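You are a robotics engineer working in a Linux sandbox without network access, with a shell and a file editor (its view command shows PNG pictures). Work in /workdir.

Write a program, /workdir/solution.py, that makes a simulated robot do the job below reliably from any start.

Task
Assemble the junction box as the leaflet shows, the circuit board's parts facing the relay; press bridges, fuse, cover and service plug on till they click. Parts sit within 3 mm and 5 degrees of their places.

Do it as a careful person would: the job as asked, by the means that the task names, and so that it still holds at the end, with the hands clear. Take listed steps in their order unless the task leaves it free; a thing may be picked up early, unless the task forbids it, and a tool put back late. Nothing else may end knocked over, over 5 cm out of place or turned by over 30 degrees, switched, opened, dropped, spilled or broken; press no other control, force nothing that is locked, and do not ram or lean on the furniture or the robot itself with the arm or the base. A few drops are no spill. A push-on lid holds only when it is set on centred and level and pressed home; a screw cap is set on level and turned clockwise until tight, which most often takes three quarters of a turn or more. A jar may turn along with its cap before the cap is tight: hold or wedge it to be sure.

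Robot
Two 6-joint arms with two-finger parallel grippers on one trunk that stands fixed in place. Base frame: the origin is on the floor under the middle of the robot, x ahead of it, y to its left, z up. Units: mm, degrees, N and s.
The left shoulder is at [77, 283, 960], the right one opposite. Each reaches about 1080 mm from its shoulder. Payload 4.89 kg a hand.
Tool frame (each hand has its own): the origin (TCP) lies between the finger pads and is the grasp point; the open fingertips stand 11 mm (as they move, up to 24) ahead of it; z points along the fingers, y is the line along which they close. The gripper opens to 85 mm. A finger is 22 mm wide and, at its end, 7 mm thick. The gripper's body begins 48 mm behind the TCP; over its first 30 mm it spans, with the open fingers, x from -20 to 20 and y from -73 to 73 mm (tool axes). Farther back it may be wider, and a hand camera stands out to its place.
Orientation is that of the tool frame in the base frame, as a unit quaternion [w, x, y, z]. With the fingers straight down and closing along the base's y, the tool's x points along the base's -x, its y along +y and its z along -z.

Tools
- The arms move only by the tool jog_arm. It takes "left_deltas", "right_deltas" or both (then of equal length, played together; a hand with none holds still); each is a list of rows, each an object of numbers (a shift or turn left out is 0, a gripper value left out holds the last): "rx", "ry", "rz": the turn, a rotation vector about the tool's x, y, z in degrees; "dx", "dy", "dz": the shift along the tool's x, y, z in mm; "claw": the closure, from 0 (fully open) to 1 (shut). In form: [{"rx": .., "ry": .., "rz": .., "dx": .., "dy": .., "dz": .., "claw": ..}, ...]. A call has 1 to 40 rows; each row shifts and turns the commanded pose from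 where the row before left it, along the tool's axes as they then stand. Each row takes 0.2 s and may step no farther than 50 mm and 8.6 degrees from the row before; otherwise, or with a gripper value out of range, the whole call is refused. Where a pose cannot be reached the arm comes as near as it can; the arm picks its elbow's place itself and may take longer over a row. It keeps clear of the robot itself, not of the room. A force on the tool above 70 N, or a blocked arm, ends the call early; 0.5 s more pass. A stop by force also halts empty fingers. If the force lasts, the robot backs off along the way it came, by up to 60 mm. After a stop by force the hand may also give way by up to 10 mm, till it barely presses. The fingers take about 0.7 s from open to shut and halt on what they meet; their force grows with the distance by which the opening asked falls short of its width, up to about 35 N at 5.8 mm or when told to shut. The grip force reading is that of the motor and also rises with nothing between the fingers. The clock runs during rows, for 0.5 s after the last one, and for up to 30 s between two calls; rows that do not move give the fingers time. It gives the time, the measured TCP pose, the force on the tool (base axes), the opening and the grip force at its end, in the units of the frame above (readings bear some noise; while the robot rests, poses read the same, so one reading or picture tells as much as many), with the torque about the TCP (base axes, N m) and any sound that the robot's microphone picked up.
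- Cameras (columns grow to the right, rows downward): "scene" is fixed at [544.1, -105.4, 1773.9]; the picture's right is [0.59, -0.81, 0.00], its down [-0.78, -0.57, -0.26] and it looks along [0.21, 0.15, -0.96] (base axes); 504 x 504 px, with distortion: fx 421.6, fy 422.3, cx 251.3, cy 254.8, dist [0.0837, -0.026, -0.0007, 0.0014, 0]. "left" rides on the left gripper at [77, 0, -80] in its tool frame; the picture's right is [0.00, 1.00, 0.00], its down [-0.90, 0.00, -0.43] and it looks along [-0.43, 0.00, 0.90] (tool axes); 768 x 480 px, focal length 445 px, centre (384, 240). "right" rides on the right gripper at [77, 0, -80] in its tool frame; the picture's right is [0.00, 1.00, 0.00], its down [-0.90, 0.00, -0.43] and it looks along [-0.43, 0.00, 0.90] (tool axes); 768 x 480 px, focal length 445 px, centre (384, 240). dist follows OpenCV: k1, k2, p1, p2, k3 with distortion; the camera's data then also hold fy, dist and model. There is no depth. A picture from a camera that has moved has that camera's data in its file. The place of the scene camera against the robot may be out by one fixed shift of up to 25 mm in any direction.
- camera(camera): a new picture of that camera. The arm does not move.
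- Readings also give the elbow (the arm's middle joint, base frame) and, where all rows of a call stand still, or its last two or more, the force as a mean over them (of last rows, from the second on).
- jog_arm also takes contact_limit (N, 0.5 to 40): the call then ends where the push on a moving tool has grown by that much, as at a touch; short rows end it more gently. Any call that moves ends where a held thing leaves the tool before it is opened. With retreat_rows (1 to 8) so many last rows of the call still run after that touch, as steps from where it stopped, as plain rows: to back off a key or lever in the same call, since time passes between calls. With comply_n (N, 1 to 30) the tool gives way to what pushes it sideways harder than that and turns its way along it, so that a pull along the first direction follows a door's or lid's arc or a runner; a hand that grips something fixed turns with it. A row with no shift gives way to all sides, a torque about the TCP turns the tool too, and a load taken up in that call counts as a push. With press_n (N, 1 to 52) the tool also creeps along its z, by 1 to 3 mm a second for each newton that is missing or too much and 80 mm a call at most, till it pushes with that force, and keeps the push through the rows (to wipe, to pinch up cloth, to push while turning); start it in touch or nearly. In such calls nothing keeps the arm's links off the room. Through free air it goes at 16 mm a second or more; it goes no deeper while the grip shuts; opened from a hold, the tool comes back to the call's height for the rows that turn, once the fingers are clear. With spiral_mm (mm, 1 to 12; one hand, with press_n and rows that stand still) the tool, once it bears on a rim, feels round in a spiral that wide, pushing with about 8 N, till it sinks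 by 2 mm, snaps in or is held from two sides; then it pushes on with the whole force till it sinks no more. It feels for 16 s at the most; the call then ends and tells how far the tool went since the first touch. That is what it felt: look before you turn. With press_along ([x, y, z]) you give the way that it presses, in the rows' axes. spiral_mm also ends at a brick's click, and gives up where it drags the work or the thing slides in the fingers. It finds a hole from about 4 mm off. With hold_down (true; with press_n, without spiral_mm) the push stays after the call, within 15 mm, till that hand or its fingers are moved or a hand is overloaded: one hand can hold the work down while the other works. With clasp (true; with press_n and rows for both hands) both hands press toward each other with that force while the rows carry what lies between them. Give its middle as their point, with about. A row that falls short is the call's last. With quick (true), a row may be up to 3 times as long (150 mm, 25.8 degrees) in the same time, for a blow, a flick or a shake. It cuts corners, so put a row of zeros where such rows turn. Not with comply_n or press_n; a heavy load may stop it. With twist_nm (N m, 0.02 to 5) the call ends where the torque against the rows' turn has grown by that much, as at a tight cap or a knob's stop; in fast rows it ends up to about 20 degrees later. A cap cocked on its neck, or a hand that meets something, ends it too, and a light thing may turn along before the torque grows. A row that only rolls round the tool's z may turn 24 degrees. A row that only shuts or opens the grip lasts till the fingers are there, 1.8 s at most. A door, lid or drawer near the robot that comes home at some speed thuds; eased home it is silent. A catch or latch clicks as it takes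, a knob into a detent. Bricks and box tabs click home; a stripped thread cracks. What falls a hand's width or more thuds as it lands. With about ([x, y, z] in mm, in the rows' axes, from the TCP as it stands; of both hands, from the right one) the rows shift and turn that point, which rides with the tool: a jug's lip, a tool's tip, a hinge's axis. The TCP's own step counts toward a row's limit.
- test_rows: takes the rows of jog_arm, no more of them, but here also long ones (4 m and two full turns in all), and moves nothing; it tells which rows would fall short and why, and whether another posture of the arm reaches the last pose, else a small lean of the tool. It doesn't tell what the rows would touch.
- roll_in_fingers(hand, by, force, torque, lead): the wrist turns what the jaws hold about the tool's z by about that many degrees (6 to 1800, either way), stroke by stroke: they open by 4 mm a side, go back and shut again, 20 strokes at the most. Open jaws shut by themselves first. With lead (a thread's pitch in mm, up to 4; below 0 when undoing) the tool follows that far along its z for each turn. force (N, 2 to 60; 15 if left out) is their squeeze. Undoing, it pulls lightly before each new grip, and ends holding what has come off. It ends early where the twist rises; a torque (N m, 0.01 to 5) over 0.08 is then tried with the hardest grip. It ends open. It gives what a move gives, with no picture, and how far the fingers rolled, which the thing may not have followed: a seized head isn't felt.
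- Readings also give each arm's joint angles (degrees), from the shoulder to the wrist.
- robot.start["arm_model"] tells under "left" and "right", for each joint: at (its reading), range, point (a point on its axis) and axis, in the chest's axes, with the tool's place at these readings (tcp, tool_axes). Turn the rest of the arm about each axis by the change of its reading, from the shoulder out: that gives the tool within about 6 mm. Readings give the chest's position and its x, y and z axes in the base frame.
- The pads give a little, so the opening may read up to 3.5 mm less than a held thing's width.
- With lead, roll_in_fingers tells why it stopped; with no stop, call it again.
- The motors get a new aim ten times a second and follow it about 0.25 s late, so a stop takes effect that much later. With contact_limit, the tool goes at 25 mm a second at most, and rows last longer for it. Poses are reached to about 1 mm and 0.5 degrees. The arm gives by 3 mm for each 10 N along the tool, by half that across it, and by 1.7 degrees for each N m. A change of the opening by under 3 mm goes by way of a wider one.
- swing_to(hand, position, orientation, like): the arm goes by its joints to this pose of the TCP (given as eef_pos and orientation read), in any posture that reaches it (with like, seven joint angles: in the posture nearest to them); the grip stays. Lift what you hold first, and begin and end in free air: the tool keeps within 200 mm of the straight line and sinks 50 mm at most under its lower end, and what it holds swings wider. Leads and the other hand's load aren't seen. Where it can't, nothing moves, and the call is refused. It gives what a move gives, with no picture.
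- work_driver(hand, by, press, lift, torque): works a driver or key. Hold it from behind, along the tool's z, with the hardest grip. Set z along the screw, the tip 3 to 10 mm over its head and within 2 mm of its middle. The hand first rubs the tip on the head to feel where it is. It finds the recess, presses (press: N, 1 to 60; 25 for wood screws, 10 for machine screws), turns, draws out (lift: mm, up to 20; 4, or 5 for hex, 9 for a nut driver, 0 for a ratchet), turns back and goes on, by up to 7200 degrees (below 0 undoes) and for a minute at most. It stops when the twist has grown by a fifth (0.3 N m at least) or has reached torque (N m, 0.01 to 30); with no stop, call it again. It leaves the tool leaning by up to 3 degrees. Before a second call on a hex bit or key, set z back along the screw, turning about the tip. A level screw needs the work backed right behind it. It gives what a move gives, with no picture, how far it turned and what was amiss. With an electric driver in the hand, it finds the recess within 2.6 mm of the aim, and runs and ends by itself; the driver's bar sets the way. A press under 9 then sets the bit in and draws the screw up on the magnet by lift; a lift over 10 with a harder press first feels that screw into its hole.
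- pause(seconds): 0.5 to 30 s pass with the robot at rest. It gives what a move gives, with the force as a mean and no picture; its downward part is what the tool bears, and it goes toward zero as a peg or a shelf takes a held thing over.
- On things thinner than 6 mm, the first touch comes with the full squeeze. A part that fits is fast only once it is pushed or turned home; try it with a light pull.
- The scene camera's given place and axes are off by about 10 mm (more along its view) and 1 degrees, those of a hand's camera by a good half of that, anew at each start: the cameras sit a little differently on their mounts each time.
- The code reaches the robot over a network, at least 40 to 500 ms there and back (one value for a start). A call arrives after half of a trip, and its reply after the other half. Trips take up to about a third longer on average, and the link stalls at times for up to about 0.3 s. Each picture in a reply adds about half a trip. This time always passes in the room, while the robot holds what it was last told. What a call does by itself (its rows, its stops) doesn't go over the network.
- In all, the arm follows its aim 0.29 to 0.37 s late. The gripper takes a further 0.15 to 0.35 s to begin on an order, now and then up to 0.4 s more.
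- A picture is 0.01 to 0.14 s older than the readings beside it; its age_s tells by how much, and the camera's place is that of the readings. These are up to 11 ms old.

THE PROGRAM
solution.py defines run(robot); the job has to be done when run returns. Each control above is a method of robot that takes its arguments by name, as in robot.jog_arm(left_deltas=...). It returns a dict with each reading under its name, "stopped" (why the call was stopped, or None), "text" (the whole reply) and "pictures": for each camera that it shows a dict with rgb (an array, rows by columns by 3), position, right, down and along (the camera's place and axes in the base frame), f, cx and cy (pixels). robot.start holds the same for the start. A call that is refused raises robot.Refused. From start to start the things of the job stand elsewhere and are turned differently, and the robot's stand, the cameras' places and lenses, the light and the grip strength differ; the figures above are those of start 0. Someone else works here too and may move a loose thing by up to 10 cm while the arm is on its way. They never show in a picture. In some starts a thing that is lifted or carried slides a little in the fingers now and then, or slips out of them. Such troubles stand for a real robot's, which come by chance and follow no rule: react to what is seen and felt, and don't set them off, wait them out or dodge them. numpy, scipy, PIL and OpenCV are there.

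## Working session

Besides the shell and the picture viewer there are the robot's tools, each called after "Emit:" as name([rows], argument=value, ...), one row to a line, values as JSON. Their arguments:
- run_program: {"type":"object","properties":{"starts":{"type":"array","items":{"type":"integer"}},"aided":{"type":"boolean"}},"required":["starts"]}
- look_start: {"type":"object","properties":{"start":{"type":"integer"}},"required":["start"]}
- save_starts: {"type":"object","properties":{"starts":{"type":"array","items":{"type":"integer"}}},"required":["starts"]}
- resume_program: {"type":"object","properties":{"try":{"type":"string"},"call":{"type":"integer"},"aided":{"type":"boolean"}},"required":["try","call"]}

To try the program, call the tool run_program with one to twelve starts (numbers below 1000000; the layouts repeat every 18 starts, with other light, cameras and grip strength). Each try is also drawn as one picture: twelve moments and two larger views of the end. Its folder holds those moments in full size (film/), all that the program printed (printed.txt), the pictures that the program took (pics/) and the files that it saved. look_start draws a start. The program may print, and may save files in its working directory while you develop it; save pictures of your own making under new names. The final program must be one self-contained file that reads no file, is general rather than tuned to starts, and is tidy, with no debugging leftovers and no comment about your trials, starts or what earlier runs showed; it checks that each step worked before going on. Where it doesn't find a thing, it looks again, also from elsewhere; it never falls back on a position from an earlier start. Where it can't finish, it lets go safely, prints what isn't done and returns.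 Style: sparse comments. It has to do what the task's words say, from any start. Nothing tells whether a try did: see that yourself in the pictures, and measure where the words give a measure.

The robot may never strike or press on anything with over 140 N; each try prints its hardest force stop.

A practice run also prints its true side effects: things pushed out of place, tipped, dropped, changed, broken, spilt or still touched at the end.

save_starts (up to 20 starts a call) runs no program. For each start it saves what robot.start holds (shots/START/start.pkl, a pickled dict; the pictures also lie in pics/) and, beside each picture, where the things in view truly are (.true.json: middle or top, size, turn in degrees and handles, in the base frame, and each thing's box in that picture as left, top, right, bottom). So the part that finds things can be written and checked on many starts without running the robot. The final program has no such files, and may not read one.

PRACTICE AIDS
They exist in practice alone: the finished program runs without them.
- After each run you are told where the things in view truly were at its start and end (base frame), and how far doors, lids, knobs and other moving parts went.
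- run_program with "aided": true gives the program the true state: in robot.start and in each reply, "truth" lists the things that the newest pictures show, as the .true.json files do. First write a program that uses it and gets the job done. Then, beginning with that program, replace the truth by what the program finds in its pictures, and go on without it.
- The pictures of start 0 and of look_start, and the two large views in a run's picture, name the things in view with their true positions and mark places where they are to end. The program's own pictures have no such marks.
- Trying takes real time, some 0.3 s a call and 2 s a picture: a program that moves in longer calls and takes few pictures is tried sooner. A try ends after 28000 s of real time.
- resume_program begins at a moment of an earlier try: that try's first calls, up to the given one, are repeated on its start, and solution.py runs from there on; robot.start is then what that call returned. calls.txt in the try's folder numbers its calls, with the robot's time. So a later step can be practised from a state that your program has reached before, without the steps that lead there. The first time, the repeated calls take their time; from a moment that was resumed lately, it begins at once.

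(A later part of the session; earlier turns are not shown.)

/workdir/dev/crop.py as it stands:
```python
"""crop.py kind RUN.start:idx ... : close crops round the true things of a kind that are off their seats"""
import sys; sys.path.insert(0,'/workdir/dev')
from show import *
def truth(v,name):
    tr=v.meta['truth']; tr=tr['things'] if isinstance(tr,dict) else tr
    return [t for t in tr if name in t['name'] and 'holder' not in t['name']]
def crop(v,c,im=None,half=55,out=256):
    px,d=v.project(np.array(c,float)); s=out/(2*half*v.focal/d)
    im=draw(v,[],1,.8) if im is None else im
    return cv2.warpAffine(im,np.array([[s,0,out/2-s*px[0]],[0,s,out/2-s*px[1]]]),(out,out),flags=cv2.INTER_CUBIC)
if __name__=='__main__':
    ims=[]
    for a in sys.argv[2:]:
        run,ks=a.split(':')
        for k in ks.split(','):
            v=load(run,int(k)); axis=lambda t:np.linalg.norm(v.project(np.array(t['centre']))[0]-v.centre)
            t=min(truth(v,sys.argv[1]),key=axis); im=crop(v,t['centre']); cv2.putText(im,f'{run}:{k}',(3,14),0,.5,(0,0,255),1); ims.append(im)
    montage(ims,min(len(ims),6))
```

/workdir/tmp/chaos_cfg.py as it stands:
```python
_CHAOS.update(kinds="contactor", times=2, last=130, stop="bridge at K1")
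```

```bash
cd /workdir; sed -n 291,540p src/5_job.py; cat dev/devlib.py dev/chaos.py
```

```text
            self.let_go(arm.partner)
        else:
            self.lift(arm, thing)

    def lift(self, arm, thing):
        """Lifts a part clear of its neighbours, and puts it back if it slides."""
        poses = [T for z in range(25, 100, 8) if arm.reaches(T := shifted(arm.aim, z=z))] or [shifted(arm.aim, z=25)]
        reply = arm.creep(poses[np.argmax(self.bench.rooms(arm, poses) > 8)], 4, 12)
        log("   lifted", reply["stopped"], arm.gap, arm.force)  #D
        if self.follow_slide(arm) > 4 or reply["stopped"]:
            self.lower(arm, thing.T)
            raise Trouble(f"the {thing.kind.name} did not come up as it should")

    def follow_slide(self, arm, view=None):
        """Corrects the load's pose by as much as it has slid down in the fingers; gives that."""
        load = arm.load
        if not arm.holding:
            raise Trouble(f"the {load.kind.name} slipped out")
        if load.doubtful:
            return 0.0
        view, others = view or arm.look(), self.bench.shapes()
        down = unit(view.tool[:3, 1] * view.tool[2, 1] - UP)
        slides = np.arange(-6, 28, 0.5)
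        poses = [shifted(view.tool @ load.seen, *slide * down) for slide in slides]
        scores = np.array([level_evidence(view, load.kind, T, others) for T in poses]) - 0.003 * abs(slides)
        best = scores.argmax()
        log("   hold", slides[best], scores[best], scores[slides == 0], truth_held(arm))  #D
        if abs(arm.gap - load.gap) > 2.5 or (scores[best] < 0.2 and load.kind is not BOARD):
            load.T, load.doubtful = inv(view.tool) @ shifted(view.tool @ load.T, z=-SAG), True
            return SAG
        if abs(slides[best]) < 2 or scores[best] < max(0.3, scores[slides == 0][0] + 0.2):
            return 0.0
        T = poses[best]
        if slides[best] > 8:
            T, _ = fit([view], load.kind, T, view.tool @ pose(z=20), [.7, 0, 1, 0, 2.5, 0], others)
        change = inv(view.tool) @ T @ inv(load.seen)
        load.T, load.seen = change @ load.T, change @ load.seen
        return slides[best]

    def hand_over(self, giver, seat):
        """Turns a board that was taken flat upright, for the other hand to take by its top."""
        bench, taker = self.bench, giver.partner
        for _ in range(2):
            self.move(giver, meeting(bench, giver, seat))
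            own = giver.look()
            board = Thing(BOARD, own.tool @ giver.load.T, 0.9)
            bench.loose.append(board)
            try:
                views = [own, *self.look_round(board.middle, 230, 3, [taker])]
            finally:
                bench.loose.remove(board)
            for freedom in (4, 1.5):
                board.T, share = fit(views, BARE_BOARD, board.T, board.T @ pose(*BOARD.middle), [freedom] * 6)
            log("   offered", share, brief(inv(own.tool @ giver.load.T) @ board.T), truth_of(BOARD))  #D
            board.T, board.views = board_way_round(views, board.T, ()), views
            if share < 0.5 or board.T is None or not giver.holding:
                break
            giver.load.T = giver.load.seen = inv(own.tool) @ board.T
            if plans := list(direct_plans(bench, [taker], board, board.T, seat, 33)):
                bench.loose.append(board)
                try:
                    self.pick(plan := min(plans, key=lambda plan: plan.cost))
                finally:
                    self.missing, bench.loose = [], [thing for thing in bench.loose if thing is not board]
                return plan
        raise Trouble("the circuit board was not handed over")

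    # ------------------------------------------------------------ putting down

    def let_go(self, arm):
        load, arm.load = arm.load, None
        arm.open_to(load.opening)
        arm.creep(arm.aim @ pose(z=-load.depth - 15), 5)

    def lower(self, arm, goal):
        """Lowers the load till it rests, and lets go."""
        thing = Thing(arm.load.kind, goal, 0.9)
        arm.creep(shifted(goal, z=-6 - SAG * arm.load.doubtful) @ inv(arm.load.T), 2, 4)
        log("   set down", brief(inv(goal) @ arm.T @ arm.load.T))  #D
        if arm.holding and not arm.load.doubtful and self.bench.stands(thing) and max(apart(arm.T @ arm.load.T, goal)) < 3:
            self.bench.loose.append(thing)
        else:
            self.lose(thing)
        self.let_go(arm)

    def set_down(self, arm, goal):
        self.move(arm, shifted(goal, z=20) @ inv(arm.load.T))
        self.follow_slide(arm)
        self.lower(arm, goal)

    def insert(self, plan, seat):
        arm, load, bench = plan.arm, plan.arm.load, self.bench
        hover = seat.entry + (60 if seat.kind is COVER else 20)

        def tool(height, aside=(0, 0)):
            return shifted(bench.base.T @ pose(*aside) @ plan.seated, z=height) @ inv(load.T)

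        def height():
            return (inv(bench.base.T @ plan.seated) @ arm.T @ load.T)[2, 3]

        def state(name, reply):  #D
            log("  ", name, brief(inv(bench.base.T @ plan.seated) @ arm.T @ load.T), arm.force, arm.gap, (reply["stopped"] or "")[15:55], reply.get("heard"))  #D
        for aside in ((0, 0), (0, 0), (0, 1.2), (0, -1.2), (2, 0), (-2, 0)):
            self.move(arm, tool(hover))
            view = arm.look()
            self.follow_slide(arm, view)
            others = self.hiding_base(view)
            T = base_by_letters(view, bench.base.T, others, 5, 0.5, 1)
            log("   hover base", None if T is None else brief(inv(bench.base.T) @ T), len(letters_due(view, bench.base.T, others)))  #D
            if T is not None:
                bench.move_base(T)
            elif len(letters_due(view, bench.base.T, others)):
                self.find_base()
                self.move(arm, tool(hover))
                self.follow_slide(arm)
            if load.doubtful:
                raise Trouble(f"the {seat.kind.name} has slid too far in the fingers")
            arm.settle(tool(hover if seat.kind is COVER else seat.entry + 9, aside))
            arm.clicked = False
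            reply = arm.creep(tool(-3, aside), 1.5, 10)
            state("down", reply)  #D
            if not arm.holding or (height() > 2 and not arm.clicked):
                self.follow_slide(arm)
            if arm.clicked or height() < (seat.entry - 3 if seat.clicks else 2 + 7 * (seat.kind is BOARD)):
                break
            arm.creep(tool(hover, aside), 3)
            self.find_base()
        else:
            raise Trouble(f"the {seat.name} does not go in")
        for limit in (20, 30):
            if seat.clicks and not arm.clicked:
                reply = arm.creep(tool(-16, aside), 1.5, limit)
                state(f"press {limit}", reply)  #D
        seated = bench.base.T @ plan.seated
        bench.fitted[seat] = Thing(seat.kind, self.prop_up(arm, seated) if seat.kind is BOARD else seated)
        load.opening = min(plan.grip.width + 12, plan.opening)
        self.let_go(arm)
        if seat.clicks and not arm.clicked:
            self.press(seat)

    def prop_up(self, arm, seated):
        """The board tips toward its parts as far as its wide slot lets it, so its foot is set against that wall."""
        foot = seated @ pose(z=(inv(seated) @ arm.T @ arm.load.T)[2, 3] + 1.7)
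        arm.creep(foot @ pose(y=0.3, roll=-1.5) @ inv(arm.load.T), 1)
        reply = arm.creep(foot @ pose(y=-4, roll=-1.5) @ inv(arm.load.T), 0.25, 2.5)
        log("   at wall", brief(inv(seated) @ arm.T @ arm.load.T), arm.force, bool(reply["stopped"]))  #D
        return seated @ pose(y=-0.9, roll=1)

    def press(self, seat):
        """Presses a part home with the shut fingertips."""
        bench, part = self.bench, self.bench.fitted[seat]
        for grip, arm in product(grips(seat.kind), self.arms):
            if grip.cost < 45 and takes(bench, arm, grip, part.T, part):
                _, _, y, _, top = seat.kind.grips[0]
                tool = part.T @ grip.T
                tool[:3, 3] = apply(part.T, [0, y, top]) - fingertip(0) * tool[:3, 2]
                self.move(arm, shifted(tool, z=seat.entry + 25))
                arm.open_to(0)
                arm.settle(shifted(tool, z=seat.entry + 10))
                arm.clicked = False
                reply = arm.creep(shifted(tool, z=-20), 1.5, 40)
                log("   pressed", brief(inv(tool) @ arm.T), reply["stopped"], arm.clicked)  #D
                arm.creep(shifted(tool, z=seat.entry + 25), 5)
                return

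    def inspect(self, seat):
        """A part has to show in its seat, from one side or another."""
        bench, part, views = self.bench, self.bench.fitted[seat], []
        for _ in range(3):
            views.append(self.find_base(part, views))
            T, share = fit(views[-1:], seat.kind, part.T, part.T, [.6, .6, .6, 4 if seat.kind is BOARD else .5, .5, .7], bench.shapes([part]))
            log("   seated", brief(inv(part.T) @ T), share, truth_of(seat.kind, part.middle))  #D
            top = [0, 0, seat.kind.size[2]]
            if share > 0.4 and norm(apply(T, top) - apply(part.T, top)) < 2.3:
                return
        self.lose(bench.fitted.pop(seat))
        raise Trouble(f"the {seat.name} is not in its seat")

    # ------------------------------------------------------------ the steps

    def free_hands(self):
        """After a mishap: notes what was dropped, backs the empty hands off and sets down what is still held."""
        bench = self.bench
        for arm in sorted(self.arms, key=lambda arm: arm.holding):
            if arm.holding:
                thing = Thing(arm.load.kind, arm.T @ arm.load.T)
                grip = min(grips(thing.kind), key=lambda grip: sum(apart(grip.T, inv(arm.load.T))))
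                goal = next(free_places(bench, arm, grip, thing), None)
                if goal is None:
                    self.lower(arm, shifted(thing.T, z=bench.floor - apply(thing.T, thing.kind.points)[:, 2].min()))
                else:
                    self.set_down(arm, goal)
                continue
            if arm.load:
                self.missing.append((arm.load.kind, apply(arm.T @ arm.load.T, arm.load.kind.middle)[:2]))
                arm.load = None
            if arm.T[2, 3] < bench.floor + 130:
                arm.creep(arm.aim @ pose(z=-50), 6)

    def step(self, seat):
        bench = self.bench
        checkpoint(self, seat.name)  #D
        if seat.kind is BOARD and not bench.board_is_out:
            self.find_board()
        if self.missing or not bench.all_of(seat.kind):
            kind, near = self.missing.pop() if self.missing else (seat.kind, bench.base.middle[:2])
            if sum(thing.score > 0.7 for thing in bench.all_of(kind)) < bench.wanted().count(kind):
                self.find_base()
                self.search(kind, near)
            return
        plan = self.choose(seat)
        log(seat.name, plan.arm.side, "grip", plan.grip.cost, "direct" if plan.seated is not None else "staged", brief(plan.thing.T))  #D
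        self.pick(plan)
        if plan.staged is not None:
            self.set_down(plan.arm, plan.staged)
            return
        self.insert(self.hand_over(plan.arm, seat) if plan.seated is None else plan, seat)
        self.inspect(seat)

    def assemble(self):
        mishaps, upset = Counter(), False
        while seat := next((seat for seat in SEATS if seat not in self.bench.fitted), None):
            try:
                if upset:
                    self.free_hands()
                upset = False
                self.step(seat)
            except Trouble as trouble:
                print(f"{seat.name}: {trouble}")
                log("TROUBLE", trouble)  #D
                mishaps[seat] += 1
                upset = True
                if mishaps[seat] > MISHAPS:
                    raise

    def finish(self):
        try:
            self.assemble()
        except Trouble as trouble:
            print("GAVE UP", trouble)
        for arm in self.arms:
            self.move(arm, arm.rest)


def run(robot):
    job = Job(robot)
    job.survey()
    job.finish()


import pickle as _pk, time as _time
_STATE = {"n": 0, "meta": [], "robot": None, "truth": {}}
np.set_printoptions(suppress=True, linewidth=200, precision=2)


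def log(*a):
    print(*[round(float(x), 2) if isinstance(x, (float, np.floating)) else x for x in a], flush=True, file=_STATE.setdefault("log", None) or _STATE.update(log=open("log.txt", "w")) or _STATE["log"])


def brief(T):
    return np.r_[T[:3, 3], Rotation.from_matrix(T[:3, :3]).as_euler("ZYX", degrees=True)].round(1)


def log_things(bench):
    for t in bench.things:
        log("   thing", t.kind.name, brief(t.T), t.score)


def keep(arm, view):
    job = _STATE.get("job")
    _STATE["meta"].append(dict(side=arm.side, given=view.given, mount=arm.mount, tool=view.tool, gap=arm.gap, focal=view.focal,
                               held=arm.load and (arm.load.kind.name, arm.load.T), clock=arm.readings["clock"],
                               floor=job and job.bench.floor,
                               truth=_STATE["truth"], things=job and [(t.kind.name, t.T, t.score) for t in job.bench.things]))
    log(f"      [look {len(_STATE['meta']) - 1} at {arm.readings['clock']}]")
    _pk.dump(_STATE["meta"], open("meta.pkl", "wb"))


def _truth(kind):
    tr = _STATE["truth"]
    tr = tr["things"] if isinstance(tr, dict) else tr
    return [t for t in tr if kind.name in t["name"] and "holder" not in t["name"]]


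def truth_of(kind, near=None):
    c = _truth(kind)
    if near is not None and c:
        t = min(c, key=lambda t: norm(near - t["centre"]))
        return f"TRUE {(t['centre'] - near).round(1)} tilt {t['tilt']}"
    return "TRUE " + str([(t["centre"], t["yaw"], t["tilt"]) for t in c])


def truth_held(arm):
    return truth_of(arm.load.kind, apply(arm.view().tool @ arm.load.T, arm.load.kind.middle))


Arm.force = property(lambda self: np.array(self.readings[self.side + "_ft_force"]))


_KINDS = {k.name: k for k in (CONTACTOR, BRIDGE, FUSE, RESISTOR, RELAY, BOARD, PLUG, COVER, BASE, HOLDER, EMPTY_HOLDER, LEAFLET)}


def checkpoint(job, name):
    b = job.bench
    pack = lambda t: (t.kind.name, t.T, t.score, t.blur)
    if any(a.load for a in job.arms):
        return
    _STATE.setdefault("checks", []).append(dict(
        name=name, clock=job.arms[0].readings["clock"], looks=len(_STATE["meta"]), floor=b.floor, base=pack(b.base), loose=[pack(t) for t in b.loose],
        fitted={s.name: pack(t) for s, t in b.fitted.items()}, out=b.board_is_out, missing=[(k.name, p) for k, p in job.missing],
        arms=[(a.mount, a.camera, a.aim) for a in job.arms], readings={k: v for k, v in job.arms[0].readings.items() if k not in ("pictures", "truth")},
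        start={k: v for k, v in _STATE.setdefault("start", job.arms[0].robot.start).items() if k in ("arm_model", "chest position")}))
    _pk.dump(_STATE["checks"], open("checks.pkl", "wb"))


def restore(robot, path, k):
    c = _pk.load(open(path, "rb"))[k]
    pictures = _pk.load(open("/workdir/shots/0/start.pkl", "rb"))["pictures"]
    start = {**c["readings"], **robot.start, **c["start"], "pictures": pictures}

    class Proxy:
        def __getattr__(self, name):
            return start if name == "start" else getattr(robot, name)
    job = Job(Proxy())
    b = job.bench
    unpack = lambda t: Thing(_KINDS[t[0]], *t[1:])
    b.floor, b.base, b.loose, b.board_is_out = c["floor"], unpack(c["base"]), [unpack(t) for t in c["loose"]], c["out"]
    b.fitted = {s: unpack(c["fitted"][s.name]) for s in SEATS if s.name in c["fitted"]}
    job.missing = [(_KINDS[n], p) for n, p in c["missing"]]
    for a, (a.mount, a.camera, a.aim) in zip(job.arms, c["arms"]):
        pass
    return job
# practice only: lets go of loads on the way to their seats
_CHAOS = dict(kinds="contactor", times=3, late=0.55, stop="bridge at K1", mishaps=6)
exec(open("/workdir/tmp/chaos_cfg.py").read())
_travel, _insert, _step = Arm.travel, Job.insert, Job.step
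_drops = Counter()


def _chaos_insert(self, plan, seat):
    _STATE["chaos"] = seat if seat.kind.name in _CHAOS["kinds"] and _drops[seat] < _CHAOS["times"] else None
    try:
        _insert(self, plan, seat)
    finally:
        _STATE["chaos"] = None


def _chaos_travel(self, waypoints, speed=42.0):
    seat = _STATE.get("chaos")
    if not (seat and self.load):
        return _travel(self, waypoints, speed)
    _drops[seat] += 1
    rng = np.random.default_rng(int(self.readings["clock"] * 10))
    legs = list(zip([self.aim, *waypoints], waypoints))
    ends = np.cumsum([apart(*leg)[0] + 1 for leg in legs])
    at = rng.uniform(_CHAOS["late"] if not _CHAOS.get("last") else max(0, 1 - _CHAOS["last"] / ends[-1]), 1) * ends[-1]
    k = int(ends.searchsorted(at))
    _travel(self, [*waypoints[:k], self.line(*legs[k], [1 - (ends[k] - at) / (apart(*legs[k])[0] + 1)])[0]], speed)
    self.open_to(self.gap + 6)
    self.open_to(0)
    self.load.dropped = True
    log("CHAOS", seat.name, brief(inv(_STATE["job"].bench.base.T) @ self.T @ self.load.T))
    raise Trouble("dropped on purpose")


def _chaos_step(self, seat):
    if seat.name == _CHAOS["stop"] and not self.missing:
        raise SystemExit
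    _step(self, seat)


Arm.travel, Job.insert, Job.step = _chaos_travel, _chaos_insert, _chaos_step
_run = run


def run(robot):
    try:
        _run(robot)
    except SystemExit:
        print("stopped as planned")
```

```bash
cd /workdir; cat dev/t_find.py dev/t_stray.py dev/resume.py dev/lg.sh dev/show.py dev/build.py; cat tmp/cases; cat tmp/chaos_cfg.py; ls runs
```

```text
"""t_find.py [v] kind:RUN.start:i-j ..."""
import sys,time,io; sys.path.insert(0,'/workdir/dev')
from crop import *
import lib; ims=[]
for a in sys.argv[1:]:
    if a=='v': continue
    lib._STATE['log']=sys.stdout if 'v' in sys.argv else io.StringIO()
    name,run,ks=a.split(':'); kind=next(k for n,k in KINDS.items() if name in n); i,j=map(int,ks.split('-'))
    V=[load(run,k) for k in range(i,j+1)]; known=V[-1].things; floor=V[0].meta['floor']
    v=V[0]; near=v.eye+v.T[:3,2]*(floor+25-v.eye[2])/v.T[2,2]
    t=time.time(); h=Hunt(V,kind,floor,*((near[:2]-170,near[:2]+170) if len(V)<8 else REACH),known)
    T=[t for v in V for t in truth(v,kind.name) if not any(k.kind is kind and norm(k.middle-t['centre'])<8 for k in known)][:1] or [dict(centre=near,tilt=-1,yaw=0)]; T=T[0]
    print(a,'mass %.2f'%h.mass.max(),'off',None if h.likeliest is None else (h.likeliest-T['centre'][:2]).round(),end=' ')
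    if len(V)<8 and h.likeliest is not None:
        th=h.best(); print('err',(th.middle-T['centre']).round(1),'tilt',round(np.degrees(np.arccos(th.T[2,2]))),'/',T['tilt'],'score %.2f'%th.score,'%.1fs'%(time.time()-t),end='')
        for v in V[:3]: ims.append(crop(v,T['centre'],draw(v,[(th,(0,255,0))],1,.8),max(55,kind.radius*1.2)))
    print()
if ims: montage(ims,6)
import sys; sys.path.insert(0,'/workdir/dev')
from show import *
kind=next(k for n,k in KINDS.items() if sys.argv[1] in n); ims=[]
for a in sys.argv[2:]:
    run,k=a.split(':'); v=load(run,int(k)); s=strays(v,kind,v.meta['floor'],v.things)[...,0]
    im=draw(v,[],1,.8)*.5; im[...,2]+=127*np.clip(s,0,1); im[...,0]+=60*np.clip(-s,0,1)
    ims.append(cv2.resize(im.astype(np.uint8),None,fx=.66,fy=.66))
montage(ims,3)
"""resume.py RUN.start [k [experiment.py]]: lists checkpoints, or builds solution.py to go on from checkpoint k"""
import sys,glob,pickle,subprocess
r,_,st=sys.argv[1].partition('.'); d=glob.glob(f"/workdir/runs/{int(r):03d}_start{st or '*'}")[0]
C=pickle.load(open(d+'/checks.pkl','rb')); calls=[(int(l.split()[0]),float(l.split()[1]),l.split()[3]) for l in open(d+'/calls.txt') if l[0].isdigit()]
def call(c):
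    k=min((abs(t-c['clock']),n) for n,t,w in calls if w!='camera')[1]
    return k
if len(sys.argv)<3:
    for k,c in enumerate(C): print(k,c['name'],'clock',c['clock'],'call',call(c),'looks',c['looks'])
else:
    k=int(sys.argv[2]); body=open(sys.argv[3]).read() if len(sys.argv)>3 else 'def experiment(job):\n    job.finish()\n'
    open('/workdir/tmp/_resume.py','w').write(body+f'\n\ndef run(robot):\n    experiment(restore(robot, {d+"/checks.pkl"!r}, {k}))\n')
    subprocess.run(['python3','/workdir/dev/build.py','/workdir/tmp/_resume.py'])
    print(d.split('/')[-1],C[k]['name'],'call',call(C[k]))
#!/bin/bash
# lg.sh RUN.start [from-regex] [lines]
r=${1%%.*}; s=${1##*.}
sed -n "/${2:-calibration}/,\$p" /workdir/runs/$(printf %03d $r)_start$s/log.txt | cut -c1-190 | awk '/maybe/{n++; if(n>'${M:-0}') next} !/maybe/{n=0} {print}' | grep -v "${X:-measured}" | tr -s ' ' | sed -E 's/ \[look ([0-9]+) at ([0-9.]+)\]/#\1/' | sed ':a;N;$!ba;s/\(#[0-9]*\)\n/\1 /g' | head -${3:-60}
"""show.py RUN [o] idx... : montage of looks (o = overlay model)"""
import sys,glob,pickle,os
sys.path.insert(0,os.path.dirname(__file__))
from lib import *
KINDS={k.name:k for k in (CONTACTOR,BRIDGE,FUSE,RESISTOR,RELAY,BOARD,PLUG,COVER,BASE,HOLDER,EMPTY_HOLDER,LEAFLET)}
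_c={}
def load(run,k):
    r,_,st=str(run).partition("."); d=glob.glob(f"/workdir/runs/{int(r):03d}_start{st or chr(42)}")[0]
    if d not in _c: _c[d]=(pickle.load(open(d+'/meta.pkl','rb')),[f for f in sorted(glob.glob(d+'/pics/*.png'),key=lambda f:int(os.path.basename(f).split('_')[0])) if not os.path.basename(f).startswith('000')])
    meta,files=_c[d]; m=meta[k]; G=m['given']
    pic=dict(rgb=cv2.imread(files[k+len(files)-len(meta)])[:,:,::-1],right=G[:3,0],down=G[:3,1],along=G[:3,2],position=G[:3,3],f=m['focal'],cx=384,cy=240)
    mount=m['mount']
    if (mount==np.eye(4)).all(): mount=next((x['mount'] for x in meta if x['side']==m['side'] and (x['mount']!=np.eye(4)).any()),mount)
    C=np.median([inv(x['tool'])@x['given'] for x in meta if x['side']==m['side']],0); v=View(pic,mount); v.tool=G@inv(C); v.gap=m['gap']; v.blockers=[(finger_boxes(m['gap']),v.tool)]; v.meta=m
    v.things=[Thing(KINDS[n],T,s) for n,T,s in m['things'] or []]; v.held=m['held'] and Thing(KINDS[m['held'][0]],m['held'][1])
    return v
def draw(v,things,S=1,gamma=1):
    im=cv2.resize((255*(v.rgb/255)**gamma).astype(np.uint8)[:,:,::-1].copy(),None,fx=S,fy=S,interpolation=cv2.INTER_CUBIC)
    for t,c in things:
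        for h in hulls(t):
            px,d=v.project(h)
            if d.min()>15: cv2.polylines(im,[cv2.convexHull((((px+.5)*S-.5)*16).round().astype(np.int32))],True,c,1,cv2.LINE_AA,4)
    return im
def montage(ims,cols,out='/workdir/tmp/a.png'):
    ims=ims+[ims[0]*0]*(-len(ims)%cols)
    cv2.imwrite(out,np.vstack([np.hstack(ims[i:i+cols]) for i in range(0,len(ims),cols)]))
if __name__=='__main__':
    o='o' in sys.argv; z='z' in sys.argv; ims=[]; run=sys.argv[1]
    for a in sys.argv[2:]:
        if a in 'oz': continue
        if ':' in a: run,a=a.split(':')
        v=load(run,int(a)); th=[(t,(0,255,0)) for t in v.things]+([(Thing(v.held.kind,v.tool@v.held.T),(255,0,255))] if v.held else [])
        im=draw(v,th if o else [],2 if z else 1,.8)
        if z: im=im[300:960,384:1152].copy()
        cv2.putText(im,f'{run}:{a}',(5,22),0,.7,(0,0,255),2); ims.append(im)
    montage(ims,2 if len(ims)<=6 else 3)
import sys,glob,re
final='final' in sys.argv
extra=[a for a in sys.argv[1:] if a.endswith('.py')]
s=''.join(open(f).read() for f in sorted(glob.glob('/workdir/src/*.py')))
if final:
    s=''.join(l for l in s.splitlines(True) if not l.rstrip().endswith('#D')).replace(' as refusal:',':')
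else:
    s+=open('/workdir/dev/devlib.py').read()
s+=''.join('\n\n'+open(f).read() for f in extra)
compile(s,'solution.py','exec')
open('/workdir/solution.py' if 'lib' not in sys.argv else '/workdir/dev/lib.py','w').write(s); print(len(s.splitlines()),'lines')
cont:19.20:24-27 cont:19.26:23-26 cont:19.33:41-44 cont:18.8:23-25 cont:19.41:23-26 cont:19.33:23-26 cont:18.16:21-23 cont:16.6:28-30 bridge:18.4:78-80 circuit:15.6:73-75 cont:19.20:32-39 cont:19.41:31-38 cont:18.16:27-34 cont:19.33:49-56 cont:19.26:31-38
_CHAOS.update(kinds="contactor", times=2, last=130, stop="bridge at K1")
002_start3
003_start17
004_start17
005_start17
006_start17
010_start17
011_start17
012_start17
013_start0
013_start1
013_start2
013_start3
013_start4
013_start5
014_start10
014_start11
014_start12
014_start13
014_start14
014_start15
014_start16
014_start6
014_start7
014_start8
014_start9
015_start13
015_start6
016_start14
016_start6
017_start6
018_start16
018_start4
018_start8
018_start9
019_start20
019_start26
019_start33
019_start41
```

```bash
cd /workdir; python3 dev/build.py lib; export OMP_NUM_THREADS=1; python3 dev/t_find.py v cont:19.33:41-44; python3 dev/t_stray.py cont 19.33:41 19.33:42 19.33:43 19.33:44 19.33:49 19.33:53
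```

```text
1932 lines
   votes 0.95 [743.5  238.12]
cont:19.33:41-44 mass 0.95 off [ 14. 203.]       maybe [736.2 239.8 823. ] [  51.2  -88.3 -141.9] share 0.15 cover 0.41 gap 6.69 score 0.18
      maybe [736.3 228.6 823.2] [ 72.2 -88.1  16.9] share 0.14 cover 0.39 gap 6.86 score 0.17
      maybe [735.6 245.7 830.9] [-91.2  -2.1  -5.1] share 0.19 cover 0.38 gap 4.85 score 0.27
      maybe [733.1 234.  825.4] [-179.3    0.4   89.7] share 0.23 cover 0.33 gap 0.11 score 0.28
      maybe [733.6 222.8 824.9] [-0.1 -2.1 90. ] share 0.18 cover 0.29 gap 0.92 score 0.24
      maybe [728.2 245.2 826.5] [ 90.8  -0.9 -90.3] share 0.24 cover 0.32 gap 1.02 score 0.28
      maybe [727.4 241.4 823.6] [ 21.8 -87.6 -22.1] share 0.22 cover 0.35 gap 6.69 score 0.19
      maybe [732.1 241.5 830.4] [179.6  -2.4   0.9] share 0.2 cover 0.33 gap 4.29 score 0.26
err [  4.1 199.   39.4] tilt 90 / 0 score 0.28 10.6s
```

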